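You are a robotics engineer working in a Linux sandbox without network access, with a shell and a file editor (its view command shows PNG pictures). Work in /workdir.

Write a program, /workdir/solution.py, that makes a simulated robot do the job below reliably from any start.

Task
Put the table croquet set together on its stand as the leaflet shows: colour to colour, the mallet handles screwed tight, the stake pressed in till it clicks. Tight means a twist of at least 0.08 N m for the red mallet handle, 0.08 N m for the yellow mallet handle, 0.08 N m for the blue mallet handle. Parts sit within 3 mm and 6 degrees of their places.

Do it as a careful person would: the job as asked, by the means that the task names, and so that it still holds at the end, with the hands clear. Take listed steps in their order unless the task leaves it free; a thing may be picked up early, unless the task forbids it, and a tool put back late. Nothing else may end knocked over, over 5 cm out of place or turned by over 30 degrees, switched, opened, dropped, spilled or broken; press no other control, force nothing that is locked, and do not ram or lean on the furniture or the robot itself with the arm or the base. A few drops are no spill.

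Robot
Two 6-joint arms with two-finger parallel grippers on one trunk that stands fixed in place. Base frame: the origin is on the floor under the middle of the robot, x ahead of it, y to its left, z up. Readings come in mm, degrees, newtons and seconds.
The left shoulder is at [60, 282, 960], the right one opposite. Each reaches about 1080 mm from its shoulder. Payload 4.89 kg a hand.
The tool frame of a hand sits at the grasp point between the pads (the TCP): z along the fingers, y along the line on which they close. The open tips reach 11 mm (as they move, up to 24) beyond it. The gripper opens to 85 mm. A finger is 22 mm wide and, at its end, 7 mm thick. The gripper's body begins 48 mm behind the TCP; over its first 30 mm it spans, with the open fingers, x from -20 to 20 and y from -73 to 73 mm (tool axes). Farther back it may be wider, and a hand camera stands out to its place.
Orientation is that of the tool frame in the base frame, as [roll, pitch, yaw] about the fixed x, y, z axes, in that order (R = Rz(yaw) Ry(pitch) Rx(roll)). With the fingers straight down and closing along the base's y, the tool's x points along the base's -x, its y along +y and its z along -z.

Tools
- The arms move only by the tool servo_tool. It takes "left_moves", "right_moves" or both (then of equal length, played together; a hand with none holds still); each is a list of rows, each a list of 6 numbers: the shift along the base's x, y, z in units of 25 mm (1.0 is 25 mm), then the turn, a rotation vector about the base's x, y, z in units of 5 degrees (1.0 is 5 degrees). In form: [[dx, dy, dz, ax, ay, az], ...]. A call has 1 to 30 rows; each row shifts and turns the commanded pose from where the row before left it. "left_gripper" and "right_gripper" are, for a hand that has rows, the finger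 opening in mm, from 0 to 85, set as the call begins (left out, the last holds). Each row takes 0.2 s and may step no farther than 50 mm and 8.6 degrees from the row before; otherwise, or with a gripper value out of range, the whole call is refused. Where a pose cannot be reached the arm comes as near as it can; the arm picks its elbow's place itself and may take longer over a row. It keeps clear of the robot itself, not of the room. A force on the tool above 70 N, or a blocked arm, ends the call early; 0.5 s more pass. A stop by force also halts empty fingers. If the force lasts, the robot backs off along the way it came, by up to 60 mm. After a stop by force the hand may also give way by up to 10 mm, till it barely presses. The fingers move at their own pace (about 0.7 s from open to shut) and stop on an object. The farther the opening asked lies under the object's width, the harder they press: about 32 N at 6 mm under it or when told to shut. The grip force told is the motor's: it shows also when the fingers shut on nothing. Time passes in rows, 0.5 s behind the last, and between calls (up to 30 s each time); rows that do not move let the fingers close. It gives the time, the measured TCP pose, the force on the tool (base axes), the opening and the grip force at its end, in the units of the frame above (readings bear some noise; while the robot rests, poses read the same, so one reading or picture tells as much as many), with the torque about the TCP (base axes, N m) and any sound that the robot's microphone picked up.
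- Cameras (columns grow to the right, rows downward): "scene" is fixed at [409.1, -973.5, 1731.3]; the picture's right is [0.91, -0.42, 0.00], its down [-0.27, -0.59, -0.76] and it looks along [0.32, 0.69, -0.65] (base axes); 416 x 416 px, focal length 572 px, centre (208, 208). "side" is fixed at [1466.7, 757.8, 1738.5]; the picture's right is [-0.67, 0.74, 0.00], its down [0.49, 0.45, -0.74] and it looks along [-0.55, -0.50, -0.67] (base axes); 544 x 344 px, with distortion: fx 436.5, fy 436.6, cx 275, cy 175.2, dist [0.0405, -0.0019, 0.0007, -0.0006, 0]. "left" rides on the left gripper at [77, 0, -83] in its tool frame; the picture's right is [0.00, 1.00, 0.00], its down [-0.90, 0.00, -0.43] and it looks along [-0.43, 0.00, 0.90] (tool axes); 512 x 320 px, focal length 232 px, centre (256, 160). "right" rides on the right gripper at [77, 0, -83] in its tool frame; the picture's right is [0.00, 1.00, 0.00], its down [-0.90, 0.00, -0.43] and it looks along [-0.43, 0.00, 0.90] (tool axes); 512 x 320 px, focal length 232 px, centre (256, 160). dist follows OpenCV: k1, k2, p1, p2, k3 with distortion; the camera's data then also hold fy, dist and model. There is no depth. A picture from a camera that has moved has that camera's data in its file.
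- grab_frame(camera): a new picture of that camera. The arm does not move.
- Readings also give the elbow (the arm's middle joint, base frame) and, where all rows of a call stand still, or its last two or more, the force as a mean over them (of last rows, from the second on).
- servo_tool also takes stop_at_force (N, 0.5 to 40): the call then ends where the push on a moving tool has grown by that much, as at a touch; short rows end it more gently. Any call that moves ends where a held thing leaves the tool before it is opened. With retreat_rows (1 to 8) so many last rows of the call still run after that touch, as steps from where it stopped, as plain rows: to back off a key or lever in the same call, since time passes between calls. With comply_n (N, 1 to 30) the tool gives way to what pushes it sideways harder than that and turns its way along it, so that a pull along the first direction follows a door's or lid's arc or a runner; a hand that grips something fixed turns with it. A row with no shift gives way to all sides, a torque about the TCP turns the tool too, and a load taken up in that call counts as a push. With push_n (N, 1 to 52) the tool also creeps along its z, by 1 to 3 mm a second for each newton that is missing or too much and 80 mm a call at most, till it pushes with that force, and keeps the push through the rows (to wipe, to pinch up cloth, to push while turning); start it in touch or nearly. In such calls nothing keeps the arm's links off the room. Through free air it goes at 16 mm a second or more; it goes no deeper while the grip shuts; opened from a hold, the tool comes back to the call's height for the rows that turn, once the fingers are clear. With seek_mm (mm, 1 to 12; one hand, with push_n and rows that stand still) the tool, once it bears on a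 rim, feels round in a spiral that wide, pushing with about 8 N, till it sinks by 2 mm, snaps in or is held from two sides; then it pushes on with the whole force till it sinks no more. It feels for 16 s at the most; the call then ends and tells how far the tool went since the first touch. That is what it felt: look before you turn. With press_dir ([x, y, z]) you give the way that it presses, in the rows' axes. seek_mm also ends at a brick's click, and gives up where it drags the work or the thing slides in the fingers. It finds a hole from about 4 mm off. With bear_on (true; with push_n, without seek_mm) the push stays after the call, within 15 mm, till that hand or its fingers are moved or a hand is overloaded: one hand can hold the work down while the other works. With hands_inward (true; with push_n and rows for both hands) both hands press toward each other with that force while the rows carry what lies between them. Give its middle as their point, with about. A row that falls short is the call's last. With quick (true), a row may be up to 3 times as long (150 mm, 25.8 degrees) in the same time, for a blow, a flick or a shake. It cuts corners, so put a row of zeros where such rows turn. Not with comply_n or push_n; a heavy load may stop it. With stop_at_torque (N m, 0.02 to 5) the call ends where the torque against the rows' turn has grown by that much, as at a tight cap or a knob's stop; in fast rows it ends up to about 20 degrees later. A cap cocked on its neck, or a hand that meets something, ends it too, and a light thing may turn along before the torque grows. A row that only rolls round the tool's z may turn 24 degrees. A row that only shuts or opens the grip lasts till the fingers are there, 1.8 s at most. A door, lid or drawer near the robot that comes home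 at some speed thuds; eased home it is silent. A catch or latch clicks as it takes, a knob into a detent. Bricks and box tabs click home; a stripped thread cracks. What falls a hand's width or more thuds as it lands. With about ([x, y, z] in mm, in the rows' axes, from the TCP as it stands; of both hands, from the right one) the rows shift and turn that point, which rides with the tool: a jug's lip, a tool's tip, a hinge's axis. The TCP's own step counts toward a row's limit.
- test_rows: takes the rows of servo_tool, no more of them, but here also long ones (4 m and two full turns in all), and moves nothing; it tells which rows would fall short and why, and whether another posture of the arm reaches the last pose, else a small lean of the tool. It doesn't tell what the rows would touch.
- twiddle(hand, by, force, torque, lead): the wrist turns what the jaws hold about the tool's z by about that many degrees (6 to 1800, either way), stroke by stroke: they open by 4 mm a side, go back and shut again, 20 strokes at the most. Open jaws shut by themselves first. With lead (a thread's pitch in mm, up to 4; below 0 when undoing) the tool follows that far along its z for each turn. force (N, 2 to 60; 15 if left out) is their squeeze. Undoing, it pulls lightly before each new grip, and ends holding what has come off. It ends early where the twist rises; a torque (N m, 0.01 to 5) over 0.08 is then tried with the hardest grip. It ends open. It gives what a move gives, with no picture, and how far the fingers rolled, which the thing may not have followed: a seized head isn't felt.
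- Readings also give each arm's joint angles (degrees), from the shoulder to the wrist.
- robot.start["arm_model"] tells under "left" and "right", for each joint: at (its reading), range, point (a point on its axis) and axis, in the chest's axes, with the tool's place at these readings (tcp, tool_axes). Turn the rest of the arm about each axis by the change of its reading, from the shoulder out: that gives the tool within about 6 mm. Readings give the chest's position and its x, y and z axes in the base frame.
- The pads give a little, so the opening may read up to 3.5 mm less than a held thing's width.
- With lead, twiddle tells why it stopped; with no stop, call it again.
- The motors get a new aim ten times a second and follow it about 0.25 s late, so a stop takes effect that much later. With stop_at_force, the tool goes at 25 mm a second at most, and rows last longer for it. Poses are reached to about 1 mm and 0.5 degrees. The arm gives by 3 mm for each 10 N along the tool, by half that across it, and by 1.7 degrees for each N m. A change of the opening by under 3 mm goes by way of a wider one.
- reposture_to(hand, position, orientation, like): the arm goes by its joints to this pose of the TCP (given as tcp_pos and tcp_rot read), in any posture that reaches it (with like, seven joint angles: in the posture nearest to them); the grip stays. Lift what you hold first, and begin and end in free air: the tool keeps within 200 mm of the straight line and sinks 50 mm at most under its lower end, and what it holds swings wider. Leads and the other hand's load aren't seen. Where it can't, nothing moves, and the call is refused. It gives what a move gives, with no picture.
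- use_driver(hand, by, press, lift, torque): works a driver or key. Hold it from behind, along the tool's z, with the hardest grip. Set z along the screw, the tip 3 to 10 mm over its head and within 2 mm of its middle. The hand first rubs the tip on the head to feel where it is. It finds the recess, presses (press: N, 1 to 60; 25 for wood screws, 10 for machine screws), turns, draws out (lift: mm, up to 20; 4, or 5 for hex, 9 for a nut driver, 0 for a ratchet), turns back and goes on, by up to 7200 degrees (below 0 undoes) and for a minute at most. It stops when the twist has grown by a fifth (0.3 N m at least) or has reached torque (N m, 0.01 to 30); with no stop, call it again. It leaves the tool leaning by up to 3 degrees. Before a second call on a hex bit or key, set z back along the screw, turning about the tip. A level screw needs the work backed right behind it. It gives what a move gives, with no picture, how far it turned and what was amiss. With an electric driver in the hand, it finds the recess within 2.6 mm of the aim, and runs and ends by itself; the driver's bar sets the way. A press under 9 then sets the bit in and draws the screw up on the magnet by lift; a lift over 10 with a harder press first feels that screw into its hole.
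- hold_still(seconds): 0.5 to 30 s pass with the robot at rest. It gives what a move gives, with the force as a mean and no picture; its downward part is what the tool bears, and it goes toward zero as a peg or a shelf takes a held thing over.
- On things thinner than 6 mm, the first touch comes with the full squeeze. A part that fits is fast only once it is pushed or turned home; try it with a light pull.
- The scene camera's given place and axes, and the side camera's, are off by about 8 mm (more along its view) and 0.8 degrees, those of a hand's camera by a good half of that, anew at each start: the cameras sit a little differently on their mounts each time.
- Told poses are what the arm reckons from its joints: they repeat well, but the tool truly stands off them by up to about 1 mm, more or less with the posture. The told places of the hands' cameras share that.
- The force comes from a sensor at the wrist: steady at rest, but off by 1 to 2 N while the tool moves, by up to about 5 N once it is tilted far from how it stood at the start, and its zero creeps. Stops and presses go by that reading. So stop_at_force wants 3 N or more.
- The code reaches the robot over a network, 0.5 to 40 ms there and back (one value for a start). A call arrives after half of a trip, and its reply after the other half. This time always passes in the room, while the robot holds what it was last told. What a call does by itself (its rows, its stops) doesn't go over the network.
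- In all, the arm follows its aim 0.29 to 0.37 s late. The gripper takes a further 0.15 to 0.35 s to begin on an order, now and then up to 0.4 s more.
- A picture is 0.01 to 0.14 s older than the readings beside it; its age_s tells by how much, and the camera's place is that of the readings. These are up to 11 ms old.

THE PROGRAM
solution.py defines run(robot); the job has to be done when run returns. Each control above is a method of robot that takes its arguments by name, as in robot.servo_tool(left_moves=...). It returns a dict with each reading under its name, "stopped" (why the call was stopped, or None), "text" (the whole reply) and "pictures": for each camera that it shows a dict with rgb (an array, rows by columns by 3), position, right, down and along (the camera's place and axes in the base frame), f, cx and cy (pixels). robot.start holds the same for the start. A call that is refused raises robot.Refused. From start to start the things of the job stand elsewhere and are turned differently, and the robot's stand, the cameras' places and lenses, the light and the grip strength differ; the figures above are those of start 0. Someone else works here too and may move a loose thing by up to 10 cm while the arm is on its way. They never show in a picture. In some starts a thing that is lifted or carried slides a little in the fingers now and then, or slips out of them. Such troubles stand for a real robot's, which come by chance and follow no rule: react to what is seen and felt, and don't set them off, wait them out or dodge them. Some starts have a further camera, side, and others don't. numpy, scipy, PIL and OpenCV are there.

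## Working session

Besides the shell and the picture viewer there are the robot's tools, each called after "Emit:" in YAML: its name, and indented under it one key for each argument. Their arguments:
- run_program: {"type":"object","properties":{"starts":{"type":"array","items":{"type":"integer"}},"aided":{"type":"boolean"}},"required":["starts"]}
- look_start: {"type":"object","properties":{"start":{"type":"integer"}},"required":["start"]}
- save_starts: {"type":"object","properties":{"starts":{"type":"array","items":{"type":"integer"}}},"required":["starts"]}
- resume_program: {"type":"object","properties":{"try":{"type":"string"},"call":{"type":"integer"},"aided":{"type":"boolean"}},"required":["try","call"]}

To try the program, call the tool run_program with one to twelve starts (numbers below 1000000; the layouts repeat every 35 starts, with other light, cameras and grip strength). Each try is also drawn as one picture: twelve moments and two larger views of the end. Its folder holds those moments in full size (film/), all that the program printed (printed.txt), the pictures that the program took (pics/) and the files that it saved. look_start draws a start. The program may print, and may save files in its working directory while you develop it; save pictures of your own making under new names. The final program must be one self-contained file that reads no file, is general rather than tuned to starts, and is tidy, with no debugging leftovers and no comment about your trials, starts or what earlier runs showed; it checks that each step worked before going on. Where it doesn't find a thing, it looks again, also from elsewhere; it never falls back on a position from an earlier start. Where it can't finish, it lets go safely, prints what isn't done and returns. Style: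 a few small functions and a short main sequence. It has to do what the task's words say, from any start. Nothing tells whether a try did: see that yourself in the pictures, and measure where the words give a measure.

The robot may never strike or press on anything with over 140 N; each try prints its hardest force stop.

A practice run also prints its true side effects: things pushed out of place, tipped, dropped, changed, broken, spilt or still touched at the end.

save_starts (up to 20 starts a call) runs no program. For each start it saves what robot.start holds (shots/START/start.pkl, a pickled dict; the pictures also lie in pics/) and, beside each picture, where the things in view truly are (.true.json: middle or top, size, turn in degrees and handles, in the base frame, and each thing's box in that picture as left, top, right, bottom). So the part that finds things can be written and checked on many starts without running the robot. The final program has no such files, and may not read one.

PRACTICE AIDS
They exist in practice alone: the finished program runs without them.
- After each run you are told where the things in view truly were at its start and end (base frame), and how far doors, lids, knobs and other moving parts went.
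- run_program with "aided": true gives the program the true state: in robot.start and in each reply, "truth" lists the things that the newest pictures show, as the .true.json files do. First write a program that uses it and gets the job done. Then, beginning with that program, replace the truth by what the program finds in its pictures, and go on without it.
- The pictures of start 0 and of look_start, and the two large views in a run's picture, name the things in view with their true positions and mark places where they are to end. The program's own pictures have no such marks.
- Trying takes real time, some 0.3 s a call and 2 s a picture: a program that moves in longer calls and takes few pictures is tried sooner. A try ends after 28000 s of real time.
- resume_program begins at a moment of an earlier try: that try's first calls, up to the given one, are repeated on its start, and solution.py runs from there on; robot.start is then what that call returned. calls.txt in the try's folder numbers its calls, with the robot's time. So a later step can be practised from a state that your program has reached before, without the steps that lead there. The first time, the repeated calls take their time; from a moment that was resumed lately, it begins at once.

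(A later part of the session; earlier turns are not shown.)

Emit:
run_program:
  starts: [324,325,326,327,328,329,330,331,332,333,334,335]

```text
start 324: the program ran to its end; ended at 929 s after 335 calls; force stops 0; side effects: none; picture: runs/044_start324/film.png
truly, at the start (base frame, mm): croquet stand middle [861.0, 108.0, 758.0], turned 90.0 degrees; red mallet head middle [680.0, 294.0, 753.0], turned -23.0 degrees; red croquet ball middle [647.0, 617.0, 756.0], turned 115.0 degrees; yellow mallet head middle [613.0, 501.0, 758.0], turned -100.0 degrees; yellow croquet ball middle [725.0, 137.0, 756.0], turned 130.0 degrees; blue mallet head middle [650.0, 215.0, 753.0], turned -135.0 degrees; blue croquet ball middle [750.0, 522.0, 764.0], turned -42.0 degrees; wire hoop middle [677.0, -128.0, 782.0], turned -92.0 degrees; wire hoop middle [752.0, -130.0, 782.0], turned -92.0 degrees; wire hoop middle [673.0, -237.0, 782.0], turned -92.0 degrees; wire hoop middle [748.0, -240.0, 782.0], turned -92.0 degrees; red mallet handle middle [860.0, -219.0, 849.0], turned -92.0 degrees; yellow mallet handle middle [865.0, -99.0, 849.0], turned -92.0 degrees; blue mallet handle middle [862.0, -159.0, 849.0], turned -92.0 degrees; striped stake middle [858.0, -279.0, 803.0], turned -92.0 degrees; croquet parts board middle [775.0, 470.0, 746.0], turned -90.0 degrees
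truly, at the end (base frame, mm): croquet stand middle [679.0, 97.0, 758.0], turned 82.0 degrees; red mallet head middle [617.0, 17.0, 773.0], turned -98.0 degrees; red croquet ball middle [673.0, 9.0, 778.0], turned 54.0 degrees; yellow mallet head middle [629.0, 104.0, 773.0], turned -96.0 degrees; yellow croquet ball middle [685.0, 96.0, 778.0], turned 153.0 degrees; blue mallet head middle [641.0, 190.0, 773.0], turned -96.0 degrees; blue croquet ball middle [697.0, 183.0, 778.0], turned -55.0 degrees; wire hoop middle [729.0, 42.0, 794.0], turned -98.0 degrees; wire hoop middle [721.0, -15.0, 794.0], turned -97.0 degrees; wire hoop middle [749.0, 193.0, 794.0], turned -98.0 degrees; wire hoop middle [743.0, 135.0, 794.0], turned -98.0 degrees; red mallet handle middle [617.0, 17.0, 875.0], turned -62.0 degrees; yellow mallet handle middle [629.0, 104.0, 875.0], turned -69.0 degrees; blue mallet handle middle [641.0, 190.0, 875.0], turned -67.0 degrees; striped stake middle [736.0, 89.0, 816.0], turned -71.0 degrees; croquet parts board middle [775.0, 470.0, 746.0], turned -90.0 degrees
The set is together.

start 325: the program ran to its end; ended at 1617 s after 593 calls; force stops 0; side effects: none; picture: runs/044_start325/film.png
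truly, at the start (base frame, mm): croquet stand middle [807.0, 97.0, 758.0], turned 28.0 degrees; red mallet head middle [742.0, 281.0, 753.0], turned 2.0 degrees; red croquet ball middle [756.0, 583.0, 764.0], turned 91.0 degrees; yellow mallet head middle [679.0, 369.0, 761.0], turned -45.0 degrees; yellow croquet ball middle [894.0, 272.0, 756.0], turned -153.0 degrees; blue mallet head middle [949.0, 480.0, 761.0], turned -60.0 degrees; blue croquet ball middle [874.0, 381.0, 764.0], turned 88.0 degrees; wire hoop middle [724.0, -140.0, 782.0], turned -84.0 degrees; wire hoop middle [798.0, -133.0, 782.0], turned -84.0 degrees; wire hoop middle [734.0, -249.0, 782.0], turned -84.0 degrees; wire hoop middle [809.0, -242.0, 782.0], turned -84.0 degrees; red mallet handle middle [917.0, -206.0, 849.0], turned -84.0 degrees; yellow mallet handle middle [906.0, -87.0, 849.0], turned -84.0 degrees; blue mallet handle middle [911.0, -146.0, 849.0], turned -84.0 degrees; striped stake middle [923.0, -266.0, 803.0], turned -84.0 degrees; croquet parts board middle [825.0, -185.0, 751.0], turned -84.0 degrees
truly, at the end (base frame, mm): croquet stand middle [779.0, 97.0, 758.0], turned 28.0 degrees; red mallet head middle [678.0, 99.0, 773.0], turned 29.0 degrees; red croquet ball middle [704.0, 50.0, 778.0], turned 2.0 degrees; yellow mallet head middle [755.0, 141.0, 773.0], turned -151.0 degrees; yellow croquet ball middle [782.0, 91.0, 778.0], turned -153.0 degrees; blue mallet head middle [833.0, 182.0, 773.0], turned -151.0 degrees; blue croquet ball middle [859.0, 133.0, 778.0], turned 86.0 degrees; wire hoop middle [714.0, -5.0, 794.0], turned -152.0 degrees; wire hoop middle [751.0, -21.0, 752.0], turned 107.0 degrees; wire hoop middle [899.0, 94.0, 794.0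], turned -152.0 degrees; wire hoop middle [764.0, 24.0, 794.0], turned -152.0 degrees; red mallet handle middle [678.0, 99.0, 875.0], turned -57.0 degrees; yellow mallet handle middle [755.0, 141.0, 875.0], turned -74.0 degrees; blue mallet handle middle [833.0, 182.0, 875.0], turned -52.0 degrees; striped stake middle [806.0, 45.0, 816.0], turned -57.0 degrees; croquet parts board middle [825.0, 470.0, 746.0], turned -90.0 degrees
hoop 1: it slipped out of the fingers
hoop 3: it slipped out of the fingers
hoop 3: no way was found to take it
hoop 3: no way was found to take it
hoop 3: no way was found to take it
hoop 3: no way was found to take it
hoop 3: no way was found to take it
hoop 3: no way was found to take it
hoop 3: no way was found to take it
hoop 3: no way was found to take it
hoop 3: no way was found to take it
Not done: hoop 3

start 326: the program ran to its end; ended at 975 s after 332 calls; force stops 0; side effects: none; picture: runs/044_start326/film.png
truly, at the start (base frame, mm): croquet stand middle [830.0, -30.0, 758.0], turned -179.0 degrees; red mallet head middle [689.0, 271.0, 761.0], turned -78.0 degrees; red croquet ball middle [817.0, 119.0, 756.0], turned 17.0 degrees; yellow mallet head middle [824.0, 295.0, 761.0], turned 95.0 degrees; yellow croquet ball middle [702.0, 95.0, 756.0], turned 8.0 degrees; blue mallet head middle [926.0, 315.0, 761.0], turned -138.0 degrees; blue croquet ball middle [868.0, 486.0, 764.0], turned 14.0 degrees; wire hoop middle [729.0, -235.0, 782.0], turned -90.0 degrees; wire hoop middle [804.0, -235.0, 782.0], turned -90.0 degrees; wire hoop middle [728.0, -345.0, 782.0], turned -90.0 degrees; wire hoop middle [803.0, -345.0, 782.0], turned -90.0 degrees; red mallet handle middle [915.0,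 -320.0, 849.0], turned -90.0 degrees; yellow mallet handle middle [915.0, -200.0, 849.0], turned -90.0 degrees; blue mallet handle middle [915.0, -260.0, 849.0], turned -90.0 degrees; striped stake middle [915.0, -380.0, 803.0], turned -90.0 degrees; croquet parts board middle [825.0, -290.0, 751.0], turned -90.0 degrees
truly, at the end (base frame, mm): croquet stand middle [768.0, -12.0, 758.0], turned 152.0 degrees; red mallet head middle [821.0, -98.0, 773.0], turned 153.0 degrees; red croquet ball middle [848.0, -49.0, 778.0], turned -12.0 degrees; yellow mallet head middle [743.0, -56.0, 773.0], turned -27.0 degrees; yellow croquet ball middle [771.0, -7.0, 778.0], turned 11.0 degrees; blue mallet head middle [666.0, -14.0, 773.0], turned 153.0 degrees; blue croquet ball middle [693.0, 35.0, 778.0], turned -75.0 degrees; wire hoop middle [888.0, -10.0, 794.0], turned -28.0 degrees; wire hoop middle [837.0, 16.0, 794.0], turned -28.0 degrees; wire hoop middle [753.0, 60.0, 794.0], turned -28.0 degrees; wire hoop middle [703.0, 89.0, 794.0], turned -29.0 degrees; red mallet handle middle [821.0, -98.0, 875.0], turned -71.0 degrees; yellow mallet handle middle [743.0, -56.0, 875.0], turned -69.0 degrees; blue mallet handle middle [666.0, -14.0, 875.0], turned -75.0 degrees; striped stake middle [795.0, 39.0, 816.0], turned -58.0 degrees; croquet parts board middle [828.0, 367.0, 746.0], turned -90.0 degrees
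truly, parts that move: toaster browning dial turns from 0 (shut) to 250 (open) degrees: 100 at the start, 100 to 100 on the way, 100 at the end; toaster cancel button slides from 0 (shut) to 2 (open) mm: -0 at the start, -0 to -0 on the way, -0 at the end
The set is together.

start 327: the program ran to its end; ended at 851 s after 306 calls; force stops 0; side effects: none; picture: runs/044_start327/film.png
truly, at the start (base frame, mm): croquet stand middle [729.0, -120.0, 758.0], turned 5.0 degrees; red mallet head middle [943.0, -119.0, 753.0], turned -68.0 degrees; red croquet ball middle [704.0, 178.0, 764.0], turned -112.0 degrees; yellow mallet head middle [908.0, 273.0, 761.0], turned 16.0 degrees; yellow croquet ball middle [688.0, 57.0, 756.0], turned -66.0 degrees; blue mallet head middle [804.0, 59.0, 753.0], turned -16.0 degrees; blue croquet ball middle [763.0, 160.0, 764.0], turned -154.0 degrees; wire hoop middle [658.0, -331.0, 782.0], turned -91.0 degrees; wire hoop middle [733.0, -332.0, 782.0], turned -91.0 degrees; wire hoop middle [656.0, -441.0, 782.0], turned -91.0 degrees; wire hoop middle [731.0, -442.0, 782.0], turned -91.0 degrees; red mallet handle middle [842.0, -419.0, 849.0], turned -91.0 degrees; yellow mallet handle middle [845.0, -299.0, 849.0], turned -91.0 degrees; blue mallet handle middle [844.0, -359.0, 849.0], turned -91.0 degrees; striped stake middle [841.0, -479.0, 803.0], turned -91.0 degrees; croquet parts board middle [775.0, 270.0, 746.0], turned -90.0 degrees
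truly, at the end (base frame, mm): croquet stand middle [729.0, -101.0, 758.0], turned 41.0 degrees; red mallet head middle [629.0, -121.0, 773.0], turned 42.0 degrees; red croquet ball middle [666.0, -163.0, 778.0], turned -131.0 degrees; yellow mallet head middle [696.0, -64.0, 773.0], turned 42.0 degrees; yellow croquet ball middle [733.0, -106.0, 778.0], turned -86.0 degrees; blue mallet head middle [763.0, -6.0, 773.0], turned 42.0 degrees; blue croquet ball middle [800.0, -48.0, 778.0], turned -174.0 degrees; wire hoop middle [732.0, -176.0, 794.0], turned -139.0 degrees; wire hoop middle [688.0, -214.0, 794.0], turned -139.0 degrees; wire hoop middle [847.0, -78.0, 794.0], turned -140.0 degrees; wire hoop middle [802.0, -115.0, 794.0], turned -139.0 degrees; red mallet handle middle [629.0, -121.0, 875.0], turned -72.0 degrees; yellow mallet handle middle [696.0, -64.0, 875.0], turned -58.0 degrees; blue mallet handle middle [763.0, -6.0, 875.0], turned -62.0 degrees; striped stake middle [767.0, -145.0, 816.0], turned -65.0 degrees; croquet parts board middle [751.0, -388.0, 751.0], turned -91.0 degrees
truly, parts that move: toaster cancel button slides from 0 (shut) to 2 (open) mm: -0 at the start, -0 to -0 on the way, -0 at the end; toaster lever slides from 0 (shut) to 76 (open) mm: -0 at the start, -0 to -0 on the way, -0 at the end
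The set is together.

start 328: the program ran to its end; ended at 902 s after 324 calls; force stops 0; side effects: none; picture: runs/044_start328/film.png
truly, at the start (base frame, mm): croquet stand middle [840.0, -14.0, 758.0], turned 6.0 degrees; red mallet head middle [786.0, 276.0, 758.0], turned -55.0 degrees; red croquet ball middle [623.0, 229.0, 756.0], turned 73.0 degrees; yellow mallet head middle [754.0, 202.0, 753.0], turned -172.0 degrees; yellow croquet ball middle [910.0, 211.0, 756.0], turned 22.0 degrees; blue mallet head middle [886.0, 500.0, 761.0], turned 167.0 degrees; blue croquet ball middle [599.0, 494.0, 756.0], turned -165.0 degrees; wire hoop middle [679.0, -185.0, 782.0], turned -90.0 degrees; wire hoop middle [754.0, -185.0, 782.0], turned -90.0 degrees; wire hoop middle [678.0, -295.0, 782.0], turned -90.0 degrees; wire hoop middle [754.0, -295.0, 782.0], turned -90.0 degrees; red mallet handle middle [865.0, -270.0, 849.0], turned -90.0 degrees; yellow mallet handle middle [865.0, -150.0, 849.0], turned -90.0 degrees; blue mallet handle middle [865.0, -210.0, 849.0], turned -90.0 degrees; striped stake middle [865.0, -330.0, 803.0], turned -90.0 degrees; croquet parts board middle [775.0, -240.0, 751.0], turned -90.0 degrees
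truly, at the end (base frame, mm): croquet stand middle [724.0, 16.0, 758.0], turned 6.0 degrees; red mallet head middle [631.0, 57.0, 773.0], turned 7.0 degrees; red croquet ball middle [637.0, 1.0, 778.0], turned 49.0 degrees; yellow mallet head middle [719.0, 66.0, 773.0], turned -173.0 degrees; yellow croquet ball middle [724.0, 10.0, 778.0], turned -3.0 degrees; blue mallet head middle [806.0, 74.0, 773.0], turned 7.0 degrees; blue croquet ball middle [812.0, 19.0, 778.0], turned -162.0 degrees; wire hoop middle [682.0, -45.0, 794.0], turned 6.0 degrees; wire hoop middle [625.0, -51.0, 794.0], turned 6.0 degrees; wire hoop middle [834.0, -33.0, 794.0], turned 6.0 degrees; wire hoop middle [776.0, -37.0, 794.0], turned 6.0 degrees; red mallet handle middle [631.0, 57.0, 875.0], turned -51.0 degrees; yellow mallet handle middle [719.0, 66.0, 875.0], turned -64.0 degrees; blue mallet handle middle [806.0, 74.0, 875.0], turned -70.0 degrees; striped stake middle [729.0, -42.0, 816.0], turned -70.0 degrees; croquet parts board middle [789.0, 418.0, 746.0], turned -92.0 degrees
The set is together.

start 329: the program ran to its end; ended at 866 s after 302 calls; force stops 0; side effects: none; picture: runs/044_start329/film.png
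truly, at the start (base frame, mm): croquet stand middle [829.0, 168.0, 758.0], turned 111.0 degrees; red mallet head middle [756.0, 428.0, 761.0], turned 42.0 degrees; red croquet ball middle [895.0, 369.0, 764.0], turned 81.0 degrees; yellow mallet head middle [709.0, 564.0, 761.0], turned 10.0 degrees; yellow croquet ball middle [666.0, 57.0, 756.0], turned -121.0 degrees; blue mallet head middle [662.0, 496.0, 761.0], turned -28.0 degrees; blue croquet ball middle [960.0, 488.0, 764.0], turned -95.0 degrees; wire hoop middle [730.0, -128.0, 782.0], turned -93.0 degrees; wire hoop middle [805.0, -132.0, 782.0], turned -93.0 degrees; wire hoop middle [724.0, -238.0, 782.0], turned -93.0 degrees; wire hoop middle [798.0, -242.0, 782.0], turned -93.0 degrees; red mallet handle middle [911.0, -224.0, 849.0], turned -93.0 degrees; yellow mallet handle middle [918.0, -104.0, 849.0], turned -93.0 degrees; blue mallet handle middle [915.0, -164.0, 849.0], turned -93.0 degrees; striped stake middle [908.0, -284.0, 803.0], turned -93.0 degrees; croquet parts board middle [815.0, 468.0, 746.0], turned -89.0 degrees
truly, at the end (base frame, mm): croquet stand middle [708.0, 123.0, 758.0], turned 93.0 degrees; red mallet head middle [664.0, 32.0, 773.0], turned -85.0 degrees; red croquet ball middle [720.0, 36.0, 778.0], turned 59.0 degrees; yellow mallet head middle [659.0, 120.0, 773.0], turned -85.0 degrees; yellow croquet ball middle [714.0, 124.0, 778.0], turned -116.0 degrees; blue mallet head middle [653.0, 208.0, 773.0], turned -85.0 degrees; blue croquet ball middle [709.0, 212.0, 778.0], turned -153.0 degrees; wire hoop middle [768.0, 79.0, 794.0], turned -86.0 degrees; wire hoop middle [771.0, 22.0, 794.0], turned -87.0 degrees; wire hoop middle [761.0, 232.0, 794.0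], turned -87.0 degrees; wire hoop middle [765.0, 174.0, 794.0], turned -87.0 degrees; red mallet handle middle [664.0, 32.0, 875.0], turned -72.0 degrees; yellow mallet handle middle [659.0, 120.0, 875.0], turned -76.0 degrees; blue mallet handle middle [653.0, 208.0, 875.0], turned -54.0 degrees; striped stake middle [766.0, 127.0, 816.0], turned -61.0 degrees; croquet parts board middle [815.0, 468.0, 746.0], turned -89.0 degrees
truly, parts that move: toaster browning dial turns from 0 (shut) to 250 (open) degrees: 100 at the start, 100 to 100 on the way, 100 at the end; kettle switch turns from 0 (shut) to 14 (open) degrees: 0 at the start, 0 to 0 on the way, 0 at the end; toaster cancel button slides from 0 (shut) to 2 (open) mm: -0 at the start, -0 to -0 on the way, -0 at the end
The set is together.

start 330: the program ran to its end; ended at 935 s after 317 calls; force stops 0; side effects: none; picture: runs/044_start330/film.png
truly, at the start (base frame, mm): croquet stand middle [801.0, 6.0, 758.0], turned -178.0 degrees; red mallet head middle [715.0, 141.0, 753.0], turned -1.0 degrees; red croquet ball middle [844.0, 389.0, 764.0], turned 177.0 degrees; yellow mallet head middle [633.0, 267.0, 761.0], turned -61.0 degrees; yellow croquet ball middle [799.0, 530.0, 756.0], turned -149.0 degrees; blue mallet head middle [840.0, 451.0, 761.0], turned 25.0 degrees; blue croquet ball middle [889.0, 200.0, 756.0], turned 60.0 degrees; wire hoop middle [679.0, -235.0, 782.0], turned -90.0 degrees; wire hoop middle [754.0, -235.0, 782.0], turned -90.0 degrees; wire hoop middle [678.0, -345.0, 782.0], turned -90.0 degrees; wire hoop middle [753.0, -345.0, 782.0], turned -90.0 degrees; red mallet handle middle [865.0, -320.0, 849.0], turned -90.0 degrees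; yellow mallet handle middle [865.0, -200.0, 849.0], turned -90.0 degrees; blue mallet handle middle [865.0, -260.0, 849.0], turned -90.0 degrees; striped stake middle [865.0, -380.0, 803.0], turned -90.0 degrees; croquet parts board middle [758.0, 368.0, 746.0], turned -90.0 degrees
truly, at the end (base frame, mm): croquet stand middle [713.0, -25.0, 758.0], turned -178.0 degrees; red mallet head middle [802.0, -72.0, 773.0], turned 4.0 degrees; red croquet ball middle [801.0, -16.0, 778.0], turned 150.0 degrees; yellow mallet head middle [715.0, -75.0, 773.0], turned 4.0 degrees; yellow croquet ball middle [713.0, -19.0, 778.0], turned 124.0 degrees; blue mallet head middle [627.0, -78.0, 773.0], turned 4.0 degrees; blue croquet ball middle [625.0, -23.0, 778.0], turned 32.0 degrees; wire hoop middle [758.0, 33.0, 794.0], turned 2.0 degrees; wire hoop middle [815.0, 38.0, 794.0], turned 3.0 degrees; wire hoop middle [606.0, 28.0, 794.0], turned 2.0 degrees; wire hoop middle [663.0, 30.0, 794.0], turned 2.0 degrees; red mallet handle middle [802.0, -72.0, 875.0], turned -68.0 degrees; yellow mallet handle middle [715.0, -75.0, 875.0], turned -73.0 degrees; blue mallet handle middle [627.0, -78.0, 875.0], turned -69.0 degrees; striped stake middle [711.0, 33.0, 816.0], turned -58.0 degrees; croquet parts board middle [758.0, 368.0, 746.0], turned -90.0 degrees
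blue mallet head: it slipped out of the fingers
The set is together.

start 331: the program ran to its end; ended at 930 s after 330 calls; force stops 0; side effects: none; picture: runs/044_start331/film.png
truly, at the start (base frame, mm): croquet stand middle [836.0, 50.0, 758.0], turned 21.0 degrees; red mallet head middle [687.0, 542.0, 758.0], turned -110.0 degrees; red croquet ball middle [956.0, 225.0, 756.0], turned -23.0 degrees; yellow mallet head middle [821.0, 506.0, 761.0], turned -41.0 degrees; yellow croquet ball middle [749.0, 465.0, 764.0], turned 140.0 degrees; blue mallet head middle [827.0, 270.0, 758.0], turned -124.0 degrees; blue croquet ball middle [671.0, 414.0, 764.0], turned -53.0 degrees; wire hoop middle [729.0, -185.0, 782.0], turned -90.0 degrees; wire hoop middle [804.0, -185.0, 782.0], turned -90.0 degrees; wire hoop middle [728.0, -295.0, 782.0], turned -90.0 degrees; wire hoop middle [804.0, -295.0, 782.0], turned -90.0 degrees; red mallet handle middle [915.0, -270.0, 849.0], turned -90.0 degrees; yellow mallet handle middle [915.0, -150.0, 849.0], turned -90.0 degrees; blue mallet handle middle [915.0, -210.0, 849.0], turned -90.0 degrees; striped stake middle [915.0, -330.0, 803.0], turned -90.0 degrees; croquet parts board middle [820.0, 413.0, 746.0], turned -87.0 degrees
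truly, at the end (base frame, mm): croquet stand middle [777.0, 66.0, 758.0], turned 22.0 degrees; red mallet head middle [677.0, 81.0, 773.0], turned -157.0 degrees; red croquet ball middle [697.0, 28.0, 778.0], turned -30.0 degrees; yellow mallet head middle [758.0, 113.0, 773.0], turned -157.0 degrees; yellow croquet ball middle [779.0, 61.0, 778.0], turned 99.0 degrees; blue mallet head middle [840.0, 145.0, 773.0], turned -157.0 degrees; blue croquet ball middle [861.0, 93.0, 778.0], turned -92.0 degrees; wire hoop middle [755.0, -5.0, 794.0], turned -158.0 degrees; wire hoop middle [700.0, -27.0, 794.0], turned -158.0 degrees; wire hoop middle [895.0, 52.0, 794.0], turned 22.0 degrees; wire hoop middle [842.0, 29.0, 794.0], turned 22.0 degrees; red mallet handle middle [677.0, 81.0, 875.0], turned -56.0 degrees; yellow mallet handle middle [758.0, 113.0, 875.0], turned -65.0 degrees; blue mallet handle middle [840.0, 145.0, 875.0], turned -60.0 degrees; striped stake middle [798.0, 12.0, 816.0], turned -69.0 degrees; croquet parts board middle [820.0, 413.0, 746.0], turned -87.0 degrees
The set is together.

start 332: the program ran to its end; ended at 949 s after 327 calls; force stops 0; side effects: none; picture: runs/044_start332/film.png
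truly, at the start (base frame, mm): croquet stand middle [855.0, 36.0, 758.0], turned -96.0 degrees; red mallet head middle [656.0, 175.0, 753.0], turned 24.0 degrees; red croquet ball middle [772.0, 530.0, 756.0], turned 154.0 degrees; yellow mallet head middle [883.0, 292.0, 761.0], turned -14.0 degrees; yellow croquet ball middle [766.0, 282.0, 764.0], turned 143.0 degrees; blue mallet head middle [784.0, 387.0, 761.0], turned 6.0 degrees; blue croquet ball middle [916.0, 412.0, 764.0], turned 59.0 degrees; wire hoop middle [668.0, -255.0, 782.0], turned -77.0 degrees; wire hoop middle [741.0, -238.0, 782.0], turned -77.0 degrees; wire hoop middle [692.0, -362.0, 782.0], turned -77.0 degrees; wire hoop middle [765.0, -345.0, 782.0], turned -77.0 degrees; red mallet handle middle [868.0, -296.0, 849.0], turned -77.0 degrees; yellow mallet handle middle [841.0, -179.0, 849.0], turned -77.0 degrees; blue mallet handle middle [855.0, -238.0, 849.0], turned -77.0 degrees; striped stake middle [882.0, -355.0, 803.0], turned -77.0 degrees; croquet parts board middle [775.0, 370.0, 746.0], turned -90.0 degrees
truly, at the end (base frame, mm): croquet stand middle [720.0, 5.0, 758.0], turned -96.0 degrees; red mallet head middle [779.0, 87.0, 773.0], turned 85.0 degrees; red croquet ball middle [723.0, 93.0, 778.0], turned 117.0 degrees; yellow mallet head middle [769.0, 0.0, 773.0], turned -95.0 degrees; yellow croquet ball middle [714.0, 6.0, 778.0], turned 107.0 degrees; blue mallet head middle [760.0, -88.0, 773.0], turned -95.0 degrees; blue croquet ball middle [704.0, -82.0, 778.0], turned 24.0 degrees; wire hoop middle [666.0, 58.0, 794.0], turned -96.0 degrees; wire hoop middle [650.0, -93.0, 794.0], turned -96.0 degrees; wire hoop middle [656.0, -35.0, 794.0], turned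 -96.0 degrees; red mallet handle middle [779.0, 87.0, 875.0], turned -48.0 degrees; yellow mallet handle middle [769.0, 0.0, 875.0], turned -65.0 degrees; blue mallet handle middle [760.0, -88.0, 875.0], turned -58.0 degrees; striped stake middle [662.0, 11.0, 816.0], turned -54.0 degrees; croquet parts board middle [775.0, 370.0, 746.0], turned -90.0 degrees; croquet parts board middle [773.0, -288.0, 751.0], turned -77.0 degrees
The set is together.

start 333: the program ran to its end; ended at 1383 s after 520 calls; force stops 0; side effects: cq hoop2 on the floor; picture: runs/044_start333/film.png
truly, at the start (base frame, mm): croquet stand middle [749.0, 127.0, 758.0], turned -86.0 degrees; red mallet head middle [891.0, 264.0, 753.0], turned -92.0 degrees; red croquet ball middle [892.0, 588.0, 764.0], turned -45.0 degrees; yellow mallet head middle [964.0, 518.0, 761.0], turned 154.0 degrees; yellow croquet ball middle [803.0, 651.0, 756.0], turned -131.0 degrees; blue mallet head middle [660.0, 480.0, 758.0], turned -106.0 degrees; blue croquet ball middle [853.0, 353.0, 764.0], turned 91.0 degrees; wire hoop middle [720.0, -126.0, 782.0], turned -93.0 degrees; wire hoop middle [795.0, -130.0, 782.0], turned -93.0 degrees; wire hoop middle [714.0, -236.0, 782.0], turned -93.0 degrees; wire hoop middle [789.0, -240.0, 782.0], turned -93.0 degrees; red mallet handle middle [901.0, -222.0, 849.0], turned -93.0 degrees; yellow mallet handle middle [908.0, -102.0, 849.0], turned -93.0 degrees; blue mallet handle middle [905.0, -162.0, 849.0], turned -93.0 degrees; striped stake middle [898.0, -282.0, 803.0], turned -93.0 degrees; croquet parts board middle [825.0, 470.0, 746.0], turned -90.0 degrees
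truly, at the end (base frame, mm): croquet stand middle [749.0, 127.0, 758.0], turned -86.0 degrees; red mallet head middle [792.0, 219.0, 773.0], turned -84.0 degrees; red croquet ball middle [736.0, 214.0, 778.0], turned -72.0 degrees; yellow mallet head middle [798.0, 131.0, 773.0], turned 96.0 degrees; yellow croquet ball middle [743.0, 127.0, 778.0], turned 145.0 degrees; blue mallet head middle [805.0, 43.0, 773.0], turned -84.0 degrees; blue croquet ball middle [749.0, 39.0, 778.0], turned 67.0 degrees; wire hoop middle [681.0, 227.0, 794.0], turned -86.0 degrees; wire hoop middle [688.0, 170.0, 794.0], turned -86.0 degrees; wire hoop middle [193.0, 367.0, 2.0], turned 13.0 degrees; wire hoop middle [700.0, 18.0, 794.0], turned 94.0 degrees; red mallet handle middle [792.0, 219.0, 875.0], turned -56.0 degrees; yellow mallet handle middle [798.0, 131.0, 875.0], turned -76.0 degrees; blue mallet handle middle [805.0, 43.0, 875.0], turned -71.0 degrees; striped stake middle [691.0, 123.0, 816.0], turned -60.0 degrees; croquet parts board middle [825.0, 470.0, 746.0], turned -90.0 degrees
truly, parts that move: toaster cancel button slides from 0 (shut) to 2 (open) mm: -0 at the start, -0 to -0 on the way, -0 at the end; kettle switch turns from 0 (shut) to 14 (open) degrees: 0 at the start, 0 to 0 on the way, 0 at the end
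hoop 4: it slipped out of the fingers
hoop 3: it does not sit in its place
hoop 3: it slipped out of the fingers
hoop 3: it slipped out of the fingers
hoop 3: it slipped out of the fingers
hoop 3: the hoop is not where it was
hoop 3: the hoop is not where it was
hoop 3: the hoop is not where it was
hoop 3: the hoop is not where it was
hoop 3: the hoop is not where it was
hoop 3: the hoop is not where it was
Not done: hoop 3

start 334: the program ran to its end; ended at 830 s after 270 calls; force stops 0; side effects: none; picture: runs/044_start334/film.png
truly, at the start (base frame, mm): croquet stand middle [783.0, 12.0, 758.0], turned 90.0 degrees; red mallet head middle [740.0, 223.0, 758.0], turned 79.0 degrees; red croquet ball middle [635.0, 192.0, 756.0], turned -30.0 degrees; yellow mallet head middle [761.0, 301.0, 761.0], turned 4.0 degrees; yellow croquet ball middle [601.0, 288.0, 756.0], turned 134.0 degrees; blue mallet head middle [905.0, 367.0, 761.0], turned -161.0 degrees; blue croquet ball middle [921.0, 284.0, 764.0], turned -178.0 degrees; wire hoop middle [679.0, -235.0, 782.0], turned -90.0 degrees; wire hoop middle [754.0, -235.0, 782.0], turned -90.0 degrees; wire hoop middle [678.0, -345.0, 782.0], turned -90.0 degrees; wire hoop middle [753.0, -345.0, 782.0], turned -90.0 degrees; red mallet handle middle [865.0, -320.0, 849.0], turned -90.0 degrees; yellow mallet handle middle [865.0, -200.0, 849.0], turned -90.0 degrees; blue mallet handle middle [865.0, -260.0, 849.0], turned -90.0 degrees; striped stake middle [865.0, -380.0, 803.0], turned -90.0 degrees; croquet parts board middle [775.0, 370.0, 746.0], turned -90.0 degrees
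truly, at the end (base frame, mm): croquet stand middle [784.0, 12.0, 758.0], turned 90.0 degrees; red mallet head middle [733.0, -76.0, 773.0], turned 91.0 degrees; red croquet ball middle [789.0, -76.0, 778.0], turned -60.0 degrees; yellow mallet head middle [734.0, 12.0, 773.0], turned -89.0 degrees; yellow croquet ball middle [790.0, 12.0, 778.0], turned 103.0 degrees; blue mallet head middle [734.0, 100.0, 773.0], turned 91.0 degrees; blue croquet ball middle [790.0, 100.0, 778.0], turned -178.0 degrees; wire hoop middle [841.0, -36.0, 794.0], turned -90.0 degrees; wire hoop middle [840.0, -93.0, 794.0], turned -90.0 degrees; wire hoop middle [840.0, 117.0, 794.0], turned -90.0 degrees; wire hoop middle [840.0, 58.0, 794.0], turned -90.0 degrees; red mallet handle middle [733.0, -76.0, 875.0], turned -68.0 degrees; yellow mallet handle middle [734.0, 12.0, 875.0], turned -71.0 degrees; blue mallet handle middle [734.0, 100.0, 875.0], turned -56.0 degrees; striped stake middle [842.0, 12.0, 816.0], turned -61.0 degrees; croquet parts board middle [775.0, 370.0, 746.0], turned -90.0 degrees
The set is together.

start 335: the program ran to its end; ended at 861 s after 303 calls; force stops 0; side effects: none; picture: runs/044_start335/film.png
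truly, at the start (base frame, mm): croquet stand middle [748.0, -28.0, 758.0], turned 121.0 degrees; red mallet head middle [736.0, 175.0, 757.0], turned 34.0 degrees; red croquet ball middle [628.0, 420.0, 764.0], turned 108.0 degrees; yellow mallet head middle [805.0, 320.0, 761.0], turned -65.0 degrees; yellow croquet ball middle [878.0, 214.0, 764.0], turned -144.0 degrees; blue mallet head middle [879.0, 343.0, 761.0], turned -120.0 degrees; blue croquet ball middle [631.0, 215.0, 764.0], turned -176.0 degrees; wire hoop middle [670.0, -286.0, 782.0], turned -90.0 degrees; wire hoop middle [745.0, -286.0, 782.0], turned -90.0 degrees; wire hoop middle [670.0, -396.0, 782.0], turned -90.0 degrees; wire hoop middle [745.0, -396.0, 782.0], turned -90.0 degrees; red mallet handle middle [857.0, -371.0, 849.0], turned -90.0 degrees; yellow mallet handle middle [857.0, -251.0, 849.0], turned -90.0 degrees; blue mallet handle middle [857.0, -311.0, 849.0], turned -90.0 degrees; striped stake middle [856.0, -431.0, 803.0], turned -90.0 degrees; croquet parts board middle [767.0, -341.0, 751.0], turned -90.0 degrees
truly, at the end (base frame, mm): croquet stand middle [719.0, -28.0, 758.0], turned 121.0 degrees; red mallet head middle [721.0, -130.0, 773.0], turned -58.0 degrees; red croquet ball middle [769.0, -101.0, 778.0], turned 78.0 degrees; yellow mallet head middle [676.0, -54.0, 773.0], turned -58.0 degrees; yellow croquet ball middle [724.0, -25.0, 778.0], turned -174.0 degrees; blue mallet head middle [631.0, 21.0, 773.0], turned -58.0 degrees; blue croquet ball middle [679.0, 50.0, 778.0], turned -175.0 degrees; wire hoop middle [792.0, -39.0, 794.0], turned -59.0 degrees; wire hoop middle [822.0, -88.0, 794.0], turned -59.0 degrees; wire hoop middle [716.0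, 92.0, 794.0], turned -59.0 degrees; wire hoop middle [745.0, 43.0, 794.0], turned -59.0 degrees; red mallet handle middle [721.0, -130.0, 875.0], turned -72.0 degrees; yellow mallet handle middle [676.0, -54.0, 875.0], turned -71.0 degrees; blue mallet handle middle [631.0, 21.0, 875.0], turned -58.0 degrees; striped stake middle [768.0, 1.0, 816.0], turned -59.0 degrees; croquet parts board middle [765.0, -341.0, 751.0], turned -91.0 degrees
truly, parts that move: toaster browning dial turns from 0 (shut) to 250 (open) degrees: 100 at the start, 100 to 100 on the way, 100 at the end; toaster cancel button slides from 0 (shut) to 2 (open) mm: -0 at the start, -0 to -0 on the way, -0 at the end
The set is together.
```

```bash
cd /workdir; cat dev/pc.py; cat dev/f.sh; ls runs/044_start325 | head; sed -n 1,5p runs/044_start325/calls.txt | cut -c1-300; wc -l runs/044_start325/calls.txt; grep -n "left the tool\|thud" runs/044_start325/calls.txt runs/044_start333/calls.txt | cut -c1-300
```

```text
# pc.py RUN call call ... : pictures taken at (or next after) these calls
import sys,glob,os
from PIL import Image,ImageDraw
run='/workdir/runs/'+sys.argv[1]
g=[int(l.split()[0]) for l in open(run+'/calls.txt') if 'grab_frame' in l]
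fs=sorted((f for f in glob.glob(run+'/pics/*.png') if not os.path.basename(f).startswith('000_')),key=lambda f:int(os.path.basename(f).split('_')[0]))
assert len(g)==len(fs),(len(g),len(fs))
want=[int(a) for a in sys.argv[2:]]
n=len(want); cols=3 if n>4 else 2; s=(512,320) if n>4 else (768,480)
W=Image.new('RGB',(cols*s[0],-(-n//cols)*s[1]))
for i,c in enumerate(want):
    k=next(k for k,x in enumerate(g) if x>=c)
    im=Image.open(fs[k]).convert('RGB').resize(s,Image.LANCZOS); ImageDraw.Draw(im).text((4,4),f'{g[k]} {os.path.basename(fs[k])}',fill=(255,255,0))
    W.paste(im,((i%cols)*s[0],(i//cols)*s[1]))
W.save('/tmp/a.png')
#!/bin/bash
# f.sh run range [quiet]
sed -n "$2p" /workdir/runs/$1/dev.log | sed 's/np.float64//g; s/array//g; s/mallet //; s/  */ /g; s/\[ /[/g; s/, /,/g; s/stop_at_force/sf/; s/moves=//; s/gripper=/g/' | awk -v q="$3" 'q==""||$0!~/^ #/||$0~/pic|stop|heard|twiddle/' | cut -c1-${W:-170}; echo
calls.txt
film
film.png
pics
printed.txt
solution.py
1 4.5 s servo_tool
2 6.3 s servo_tool
3 9.4 s servo_tool
4 9.4 s grab_frame
5 12.5 s servo_tool
593 runs/044_start325/calls.txt
```

View /workdir/runs/044_start325/film.png

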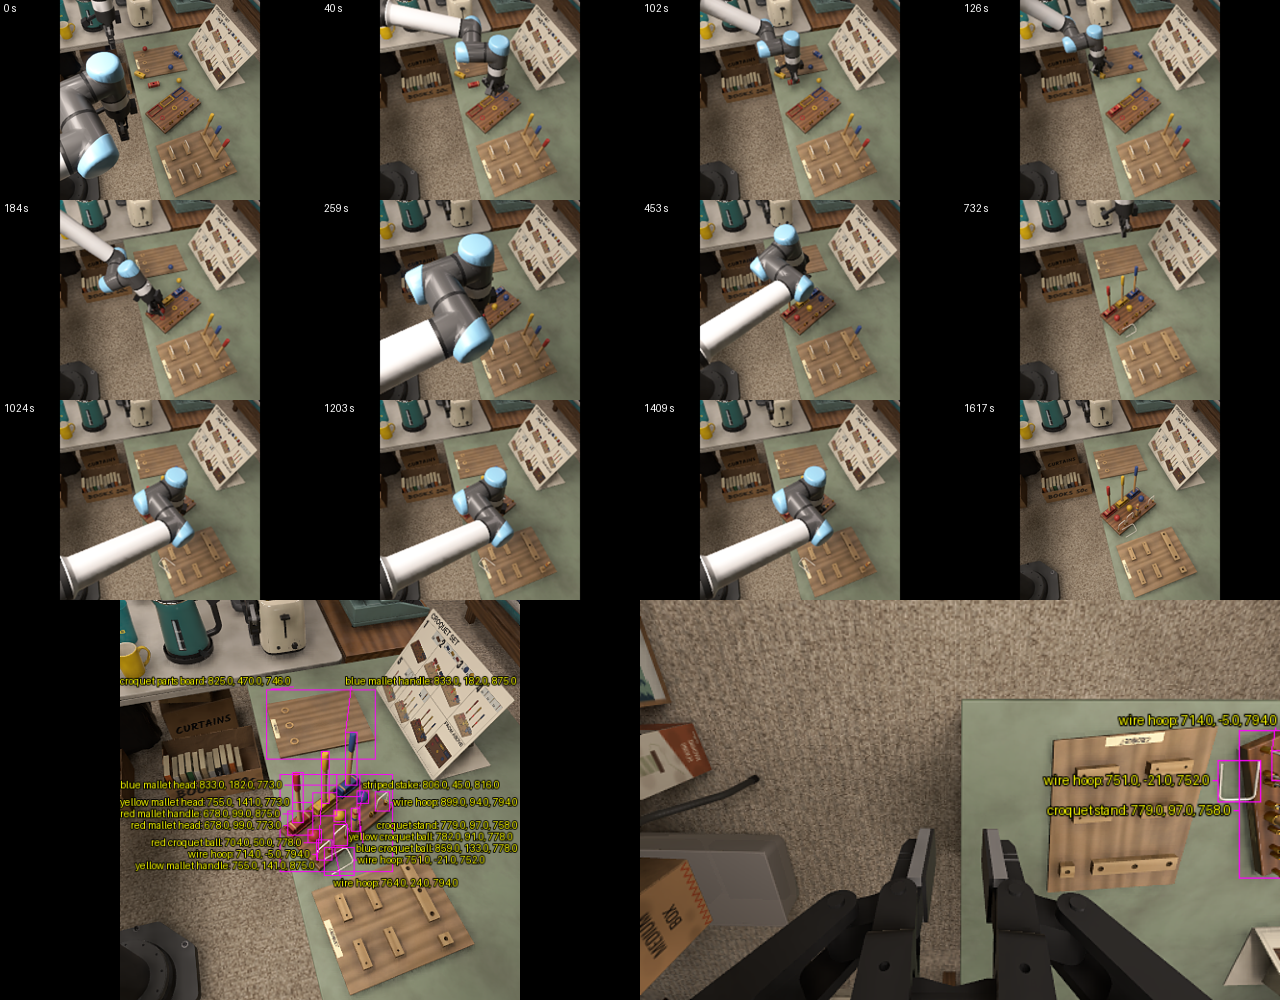

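View /workdir/runs/044_start332/film.png

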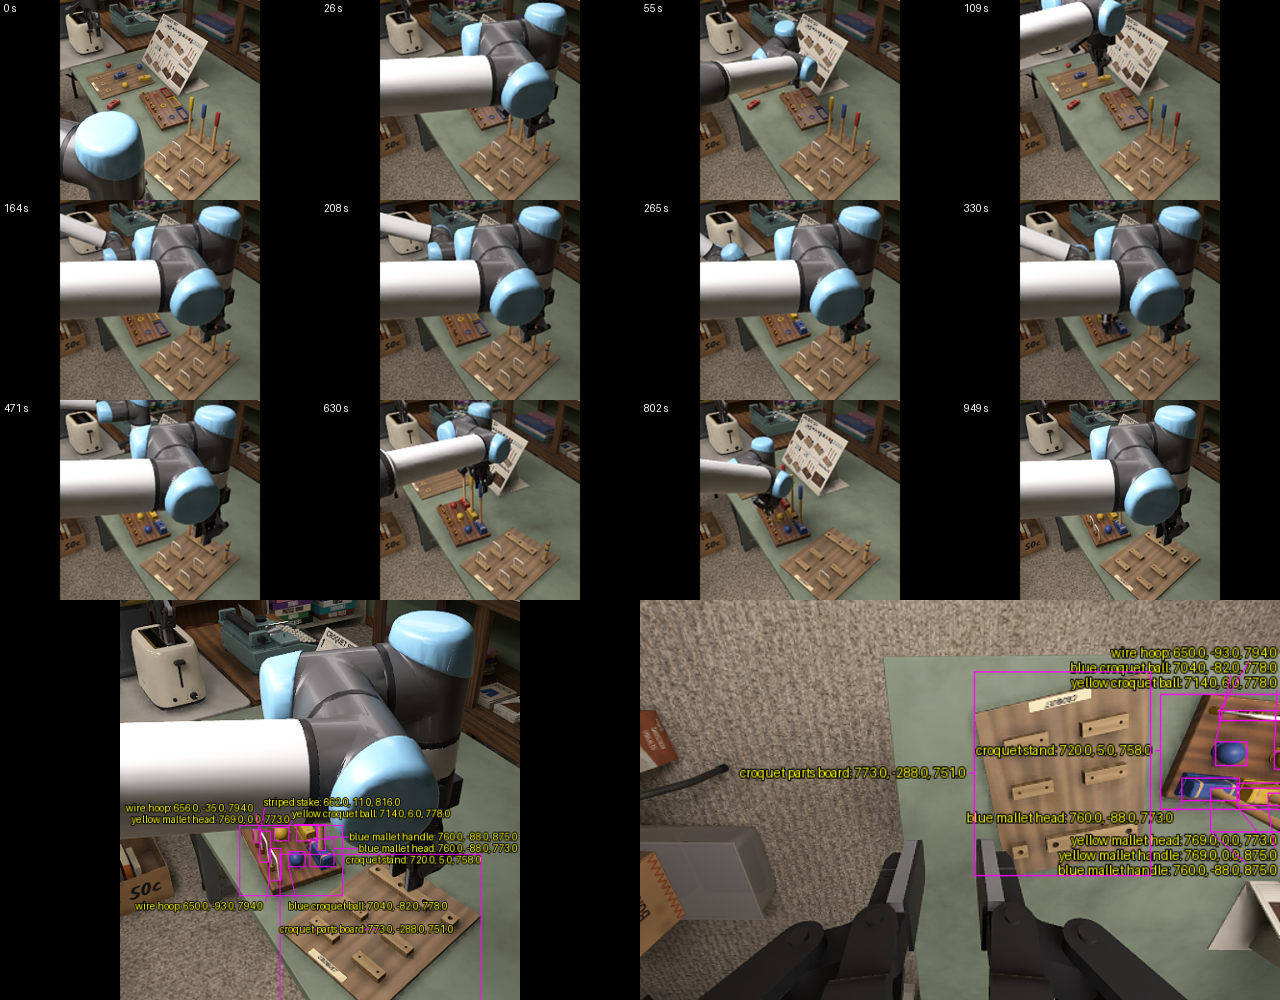

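```bash
cd /workdir; grep grab_frame runs/044_start332/calls.txt | tail -3; python3 dev/pc.py 044_start332 $(grep grab_frame runs/044_start332/calls.txt | tail -2 | cut -d' ' -f1); cp /tmp/a.png /tmp/b.png; awk '$2>640' runs/044_start333/calls.txt | awk '{printf "%s:%s:%s ", $1,int($2),substr($4,1,1)}' | cut -c1-3000
```

```text
322 939.3 s grab_frame
324 941.3 s grab_frame
326 943.5 s grab_frame
185:660:t 186:661:s 187:663:s 188:663:g 189:665:s 190:668:s 191:668:g 192:670:s 193:672:s 194:674:s 195:676:s 196:677:s 197:681:s 198:681:g 199:683:s 200:684:s 201:685:s 202:687:s 203:689:s 204:691:s 205:692:s 206:692:g 207:697:s 208:697:g 209:698:s 210:701:s 211:703:s 212:704:s 213:705:s 214:709:s 215:714:s 216:714:g 217:716:s 218:717:s 219:719:s 220:721:s 221:722:s 222:724:s 223:725:s 224:725:g 225:729:s 226:732:s 227:734:s 228:736:s 229:736:g 230:741:s 231:741:g 232:743:s 233:745:s 234:747:s 235:748:s 236:750:s 237:753:s 238:753:g 239:755:s 240:757:s 241:759:s 242:761:s 243:762:s 244:762:g 245:766:s 246:766:g 247:768:s 248:770:s 249:772:s 250:773:s 251:775:s 252:778:s 253:784:s 254:785:s 255:789:s 256:789:g 257:792:s 258:793:g 259:795:s 260:795:g 261:800:s 262:800:g 263:803:s 264:803:g 265:806:s 266:806:g 267:816:s 268:816:g 269:821:s 270:821:g 271:825:s 272:825:g 273:827:s 274:830:s 275:831:s 276:833:s 277:834:s 278:839:s 279:839:g 280:844:s 281:844:g 282:845:s 283:848:s 284:850:s 285:851:s 286:853:s 287:857:s 288:862:s 289:862:g 290:863:s 291:865:s 292:866:s 293:868:s 294:869:s 295:871:s 296:873:s 297:873:g 298:877:s 299:880:s 300:882:s 301:884:s 302:884:g 303:889:s 304:889:g 305:890:s 306:893:s 307:895:s 308:896:s 309:898:s 310:903:s 311:903:g 312:905:s 313:908:s 314:909:s 315:911:s 316:911:g 317:918:s 318:922:s 319:922:g 320:927:s 321:927:g 322:933:s 323:933:g 324:935:s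 325:938:s 326:938:g 327:942:s 328:942:g 329:945:s 330:945:g 331:946:s 332:950:s 333:950:g 334:954:s 335:954:g 336:957:s 337:957:g 338:968:s 339:968:g 340:975:s 341:975:g 342:978:s 343:978:g 344:980:s 345:982:s 346:983:s 347:984:s 348:991:s 349:991:g 350:997:s 351:997:g 352:1001:s 353:1002:g 354:1003:s 355:1006:s 356:1007:s 357:1010:s 358:1011:s 359:1015:s 360:1015:g 361:1018:s 362:1018:g 363:1021:s 364:1021:g 365:1025:s 366:1025:g 367:1029:s 368:1029:g 369:1032:s 370:1032:g 371:1043:s 372:1043:g 373:1049:s 374:1049:g 375:1054:s 376:1054:g 377:1056:s 378:1058:s 379:1060:s 380:1062:s 381:1064:s 382:1067:s 383:1067:g 384:1071:s 385:1071:g 386:1074:s 387:1074:g 388:1078:s 389:1078:g 390:1081:s 391:1081:g 392:1084:s 393:1084:g 394:1095:s 395:1095:g 396:1101:s 397:1101:g 398:1105:s 399:1105:g 400:1106:s 401:1109:s 402:1110:s 403:1113:s 404:1115:s 405:1116:s 406:1122:s 407:1125:s 408:1125:g 409:1128:s 410:1128:g 411:1131:s 412:1131:g 413:1135:s 414:1135:g 415:1139:s 416:1139:g 417:1142:s 418:1142:g 419:1149:s 420:1149:g 421:1156:s 422:1156:g 423:1159:s 424:1159:g 425:1163:s 426:1163:g 427:1167:s 428:1167:g 429:1170:s 430:1170:g 431:1173:s 432:1173:g 433:1182:s 434:1182:g 435:1188:s 436:1188:g 437:1191:s 438:1191:g 439:1195:s 440:1195:g 441:1199:s 442:1199:g 443:1202:s 444:1202:g 445:1205:s 446:1205:g 447:1214:s 448:1214:g 449:1221:s 450:1221:g 451:1224:s 452:1224:g 453:1227:s 454:1227:g 455:1231:s 456:1231:g 457:1234:s 458:1234:g 459:1237:s 460:1237:g 461:1246:s 462:1246:g 463:1253:s 464:1255:s 465:1255:g 466:1258:s 467:1258:g 468:1261:s 469:1261:g 470:1265:s 471:1265:g 472:1269:s
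```

View /tmp/b.png

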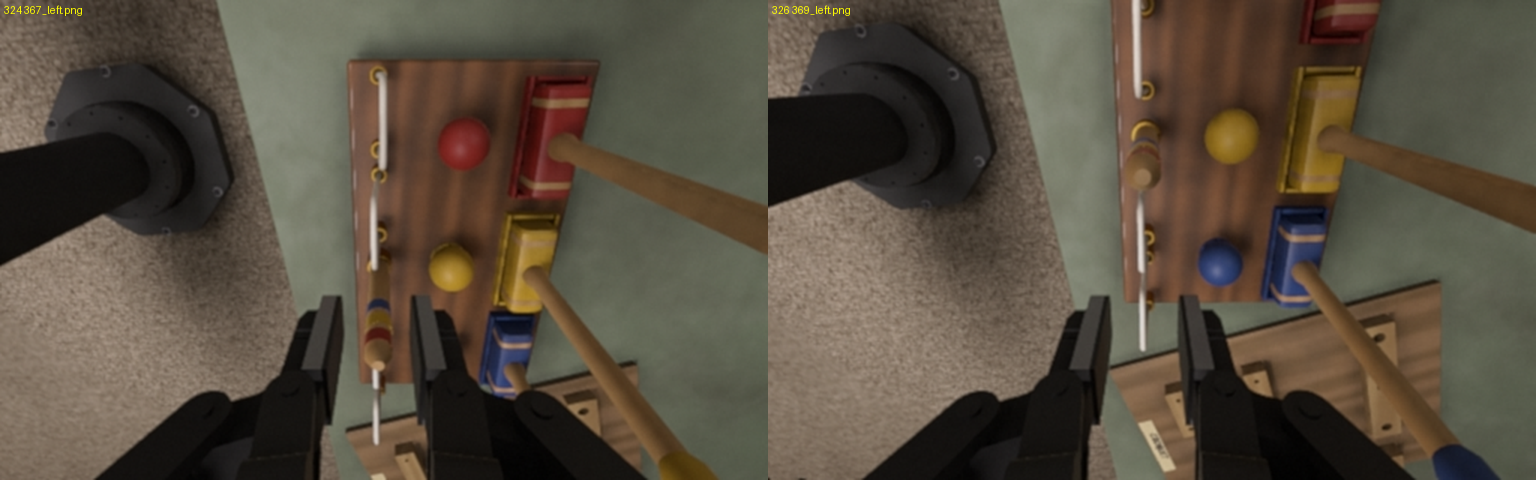

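```bash
cd /workdir; python3 dev/pc.py 044_start333 231 238 244 246 256 258 266 279 281 289 297 302; cp /tmp/a.png /tmp/b.png; python3 dev/pc.py 044_start333 304 311 316 319 321 323 326 328 330 333 341 343
```

```text
(no output)
```

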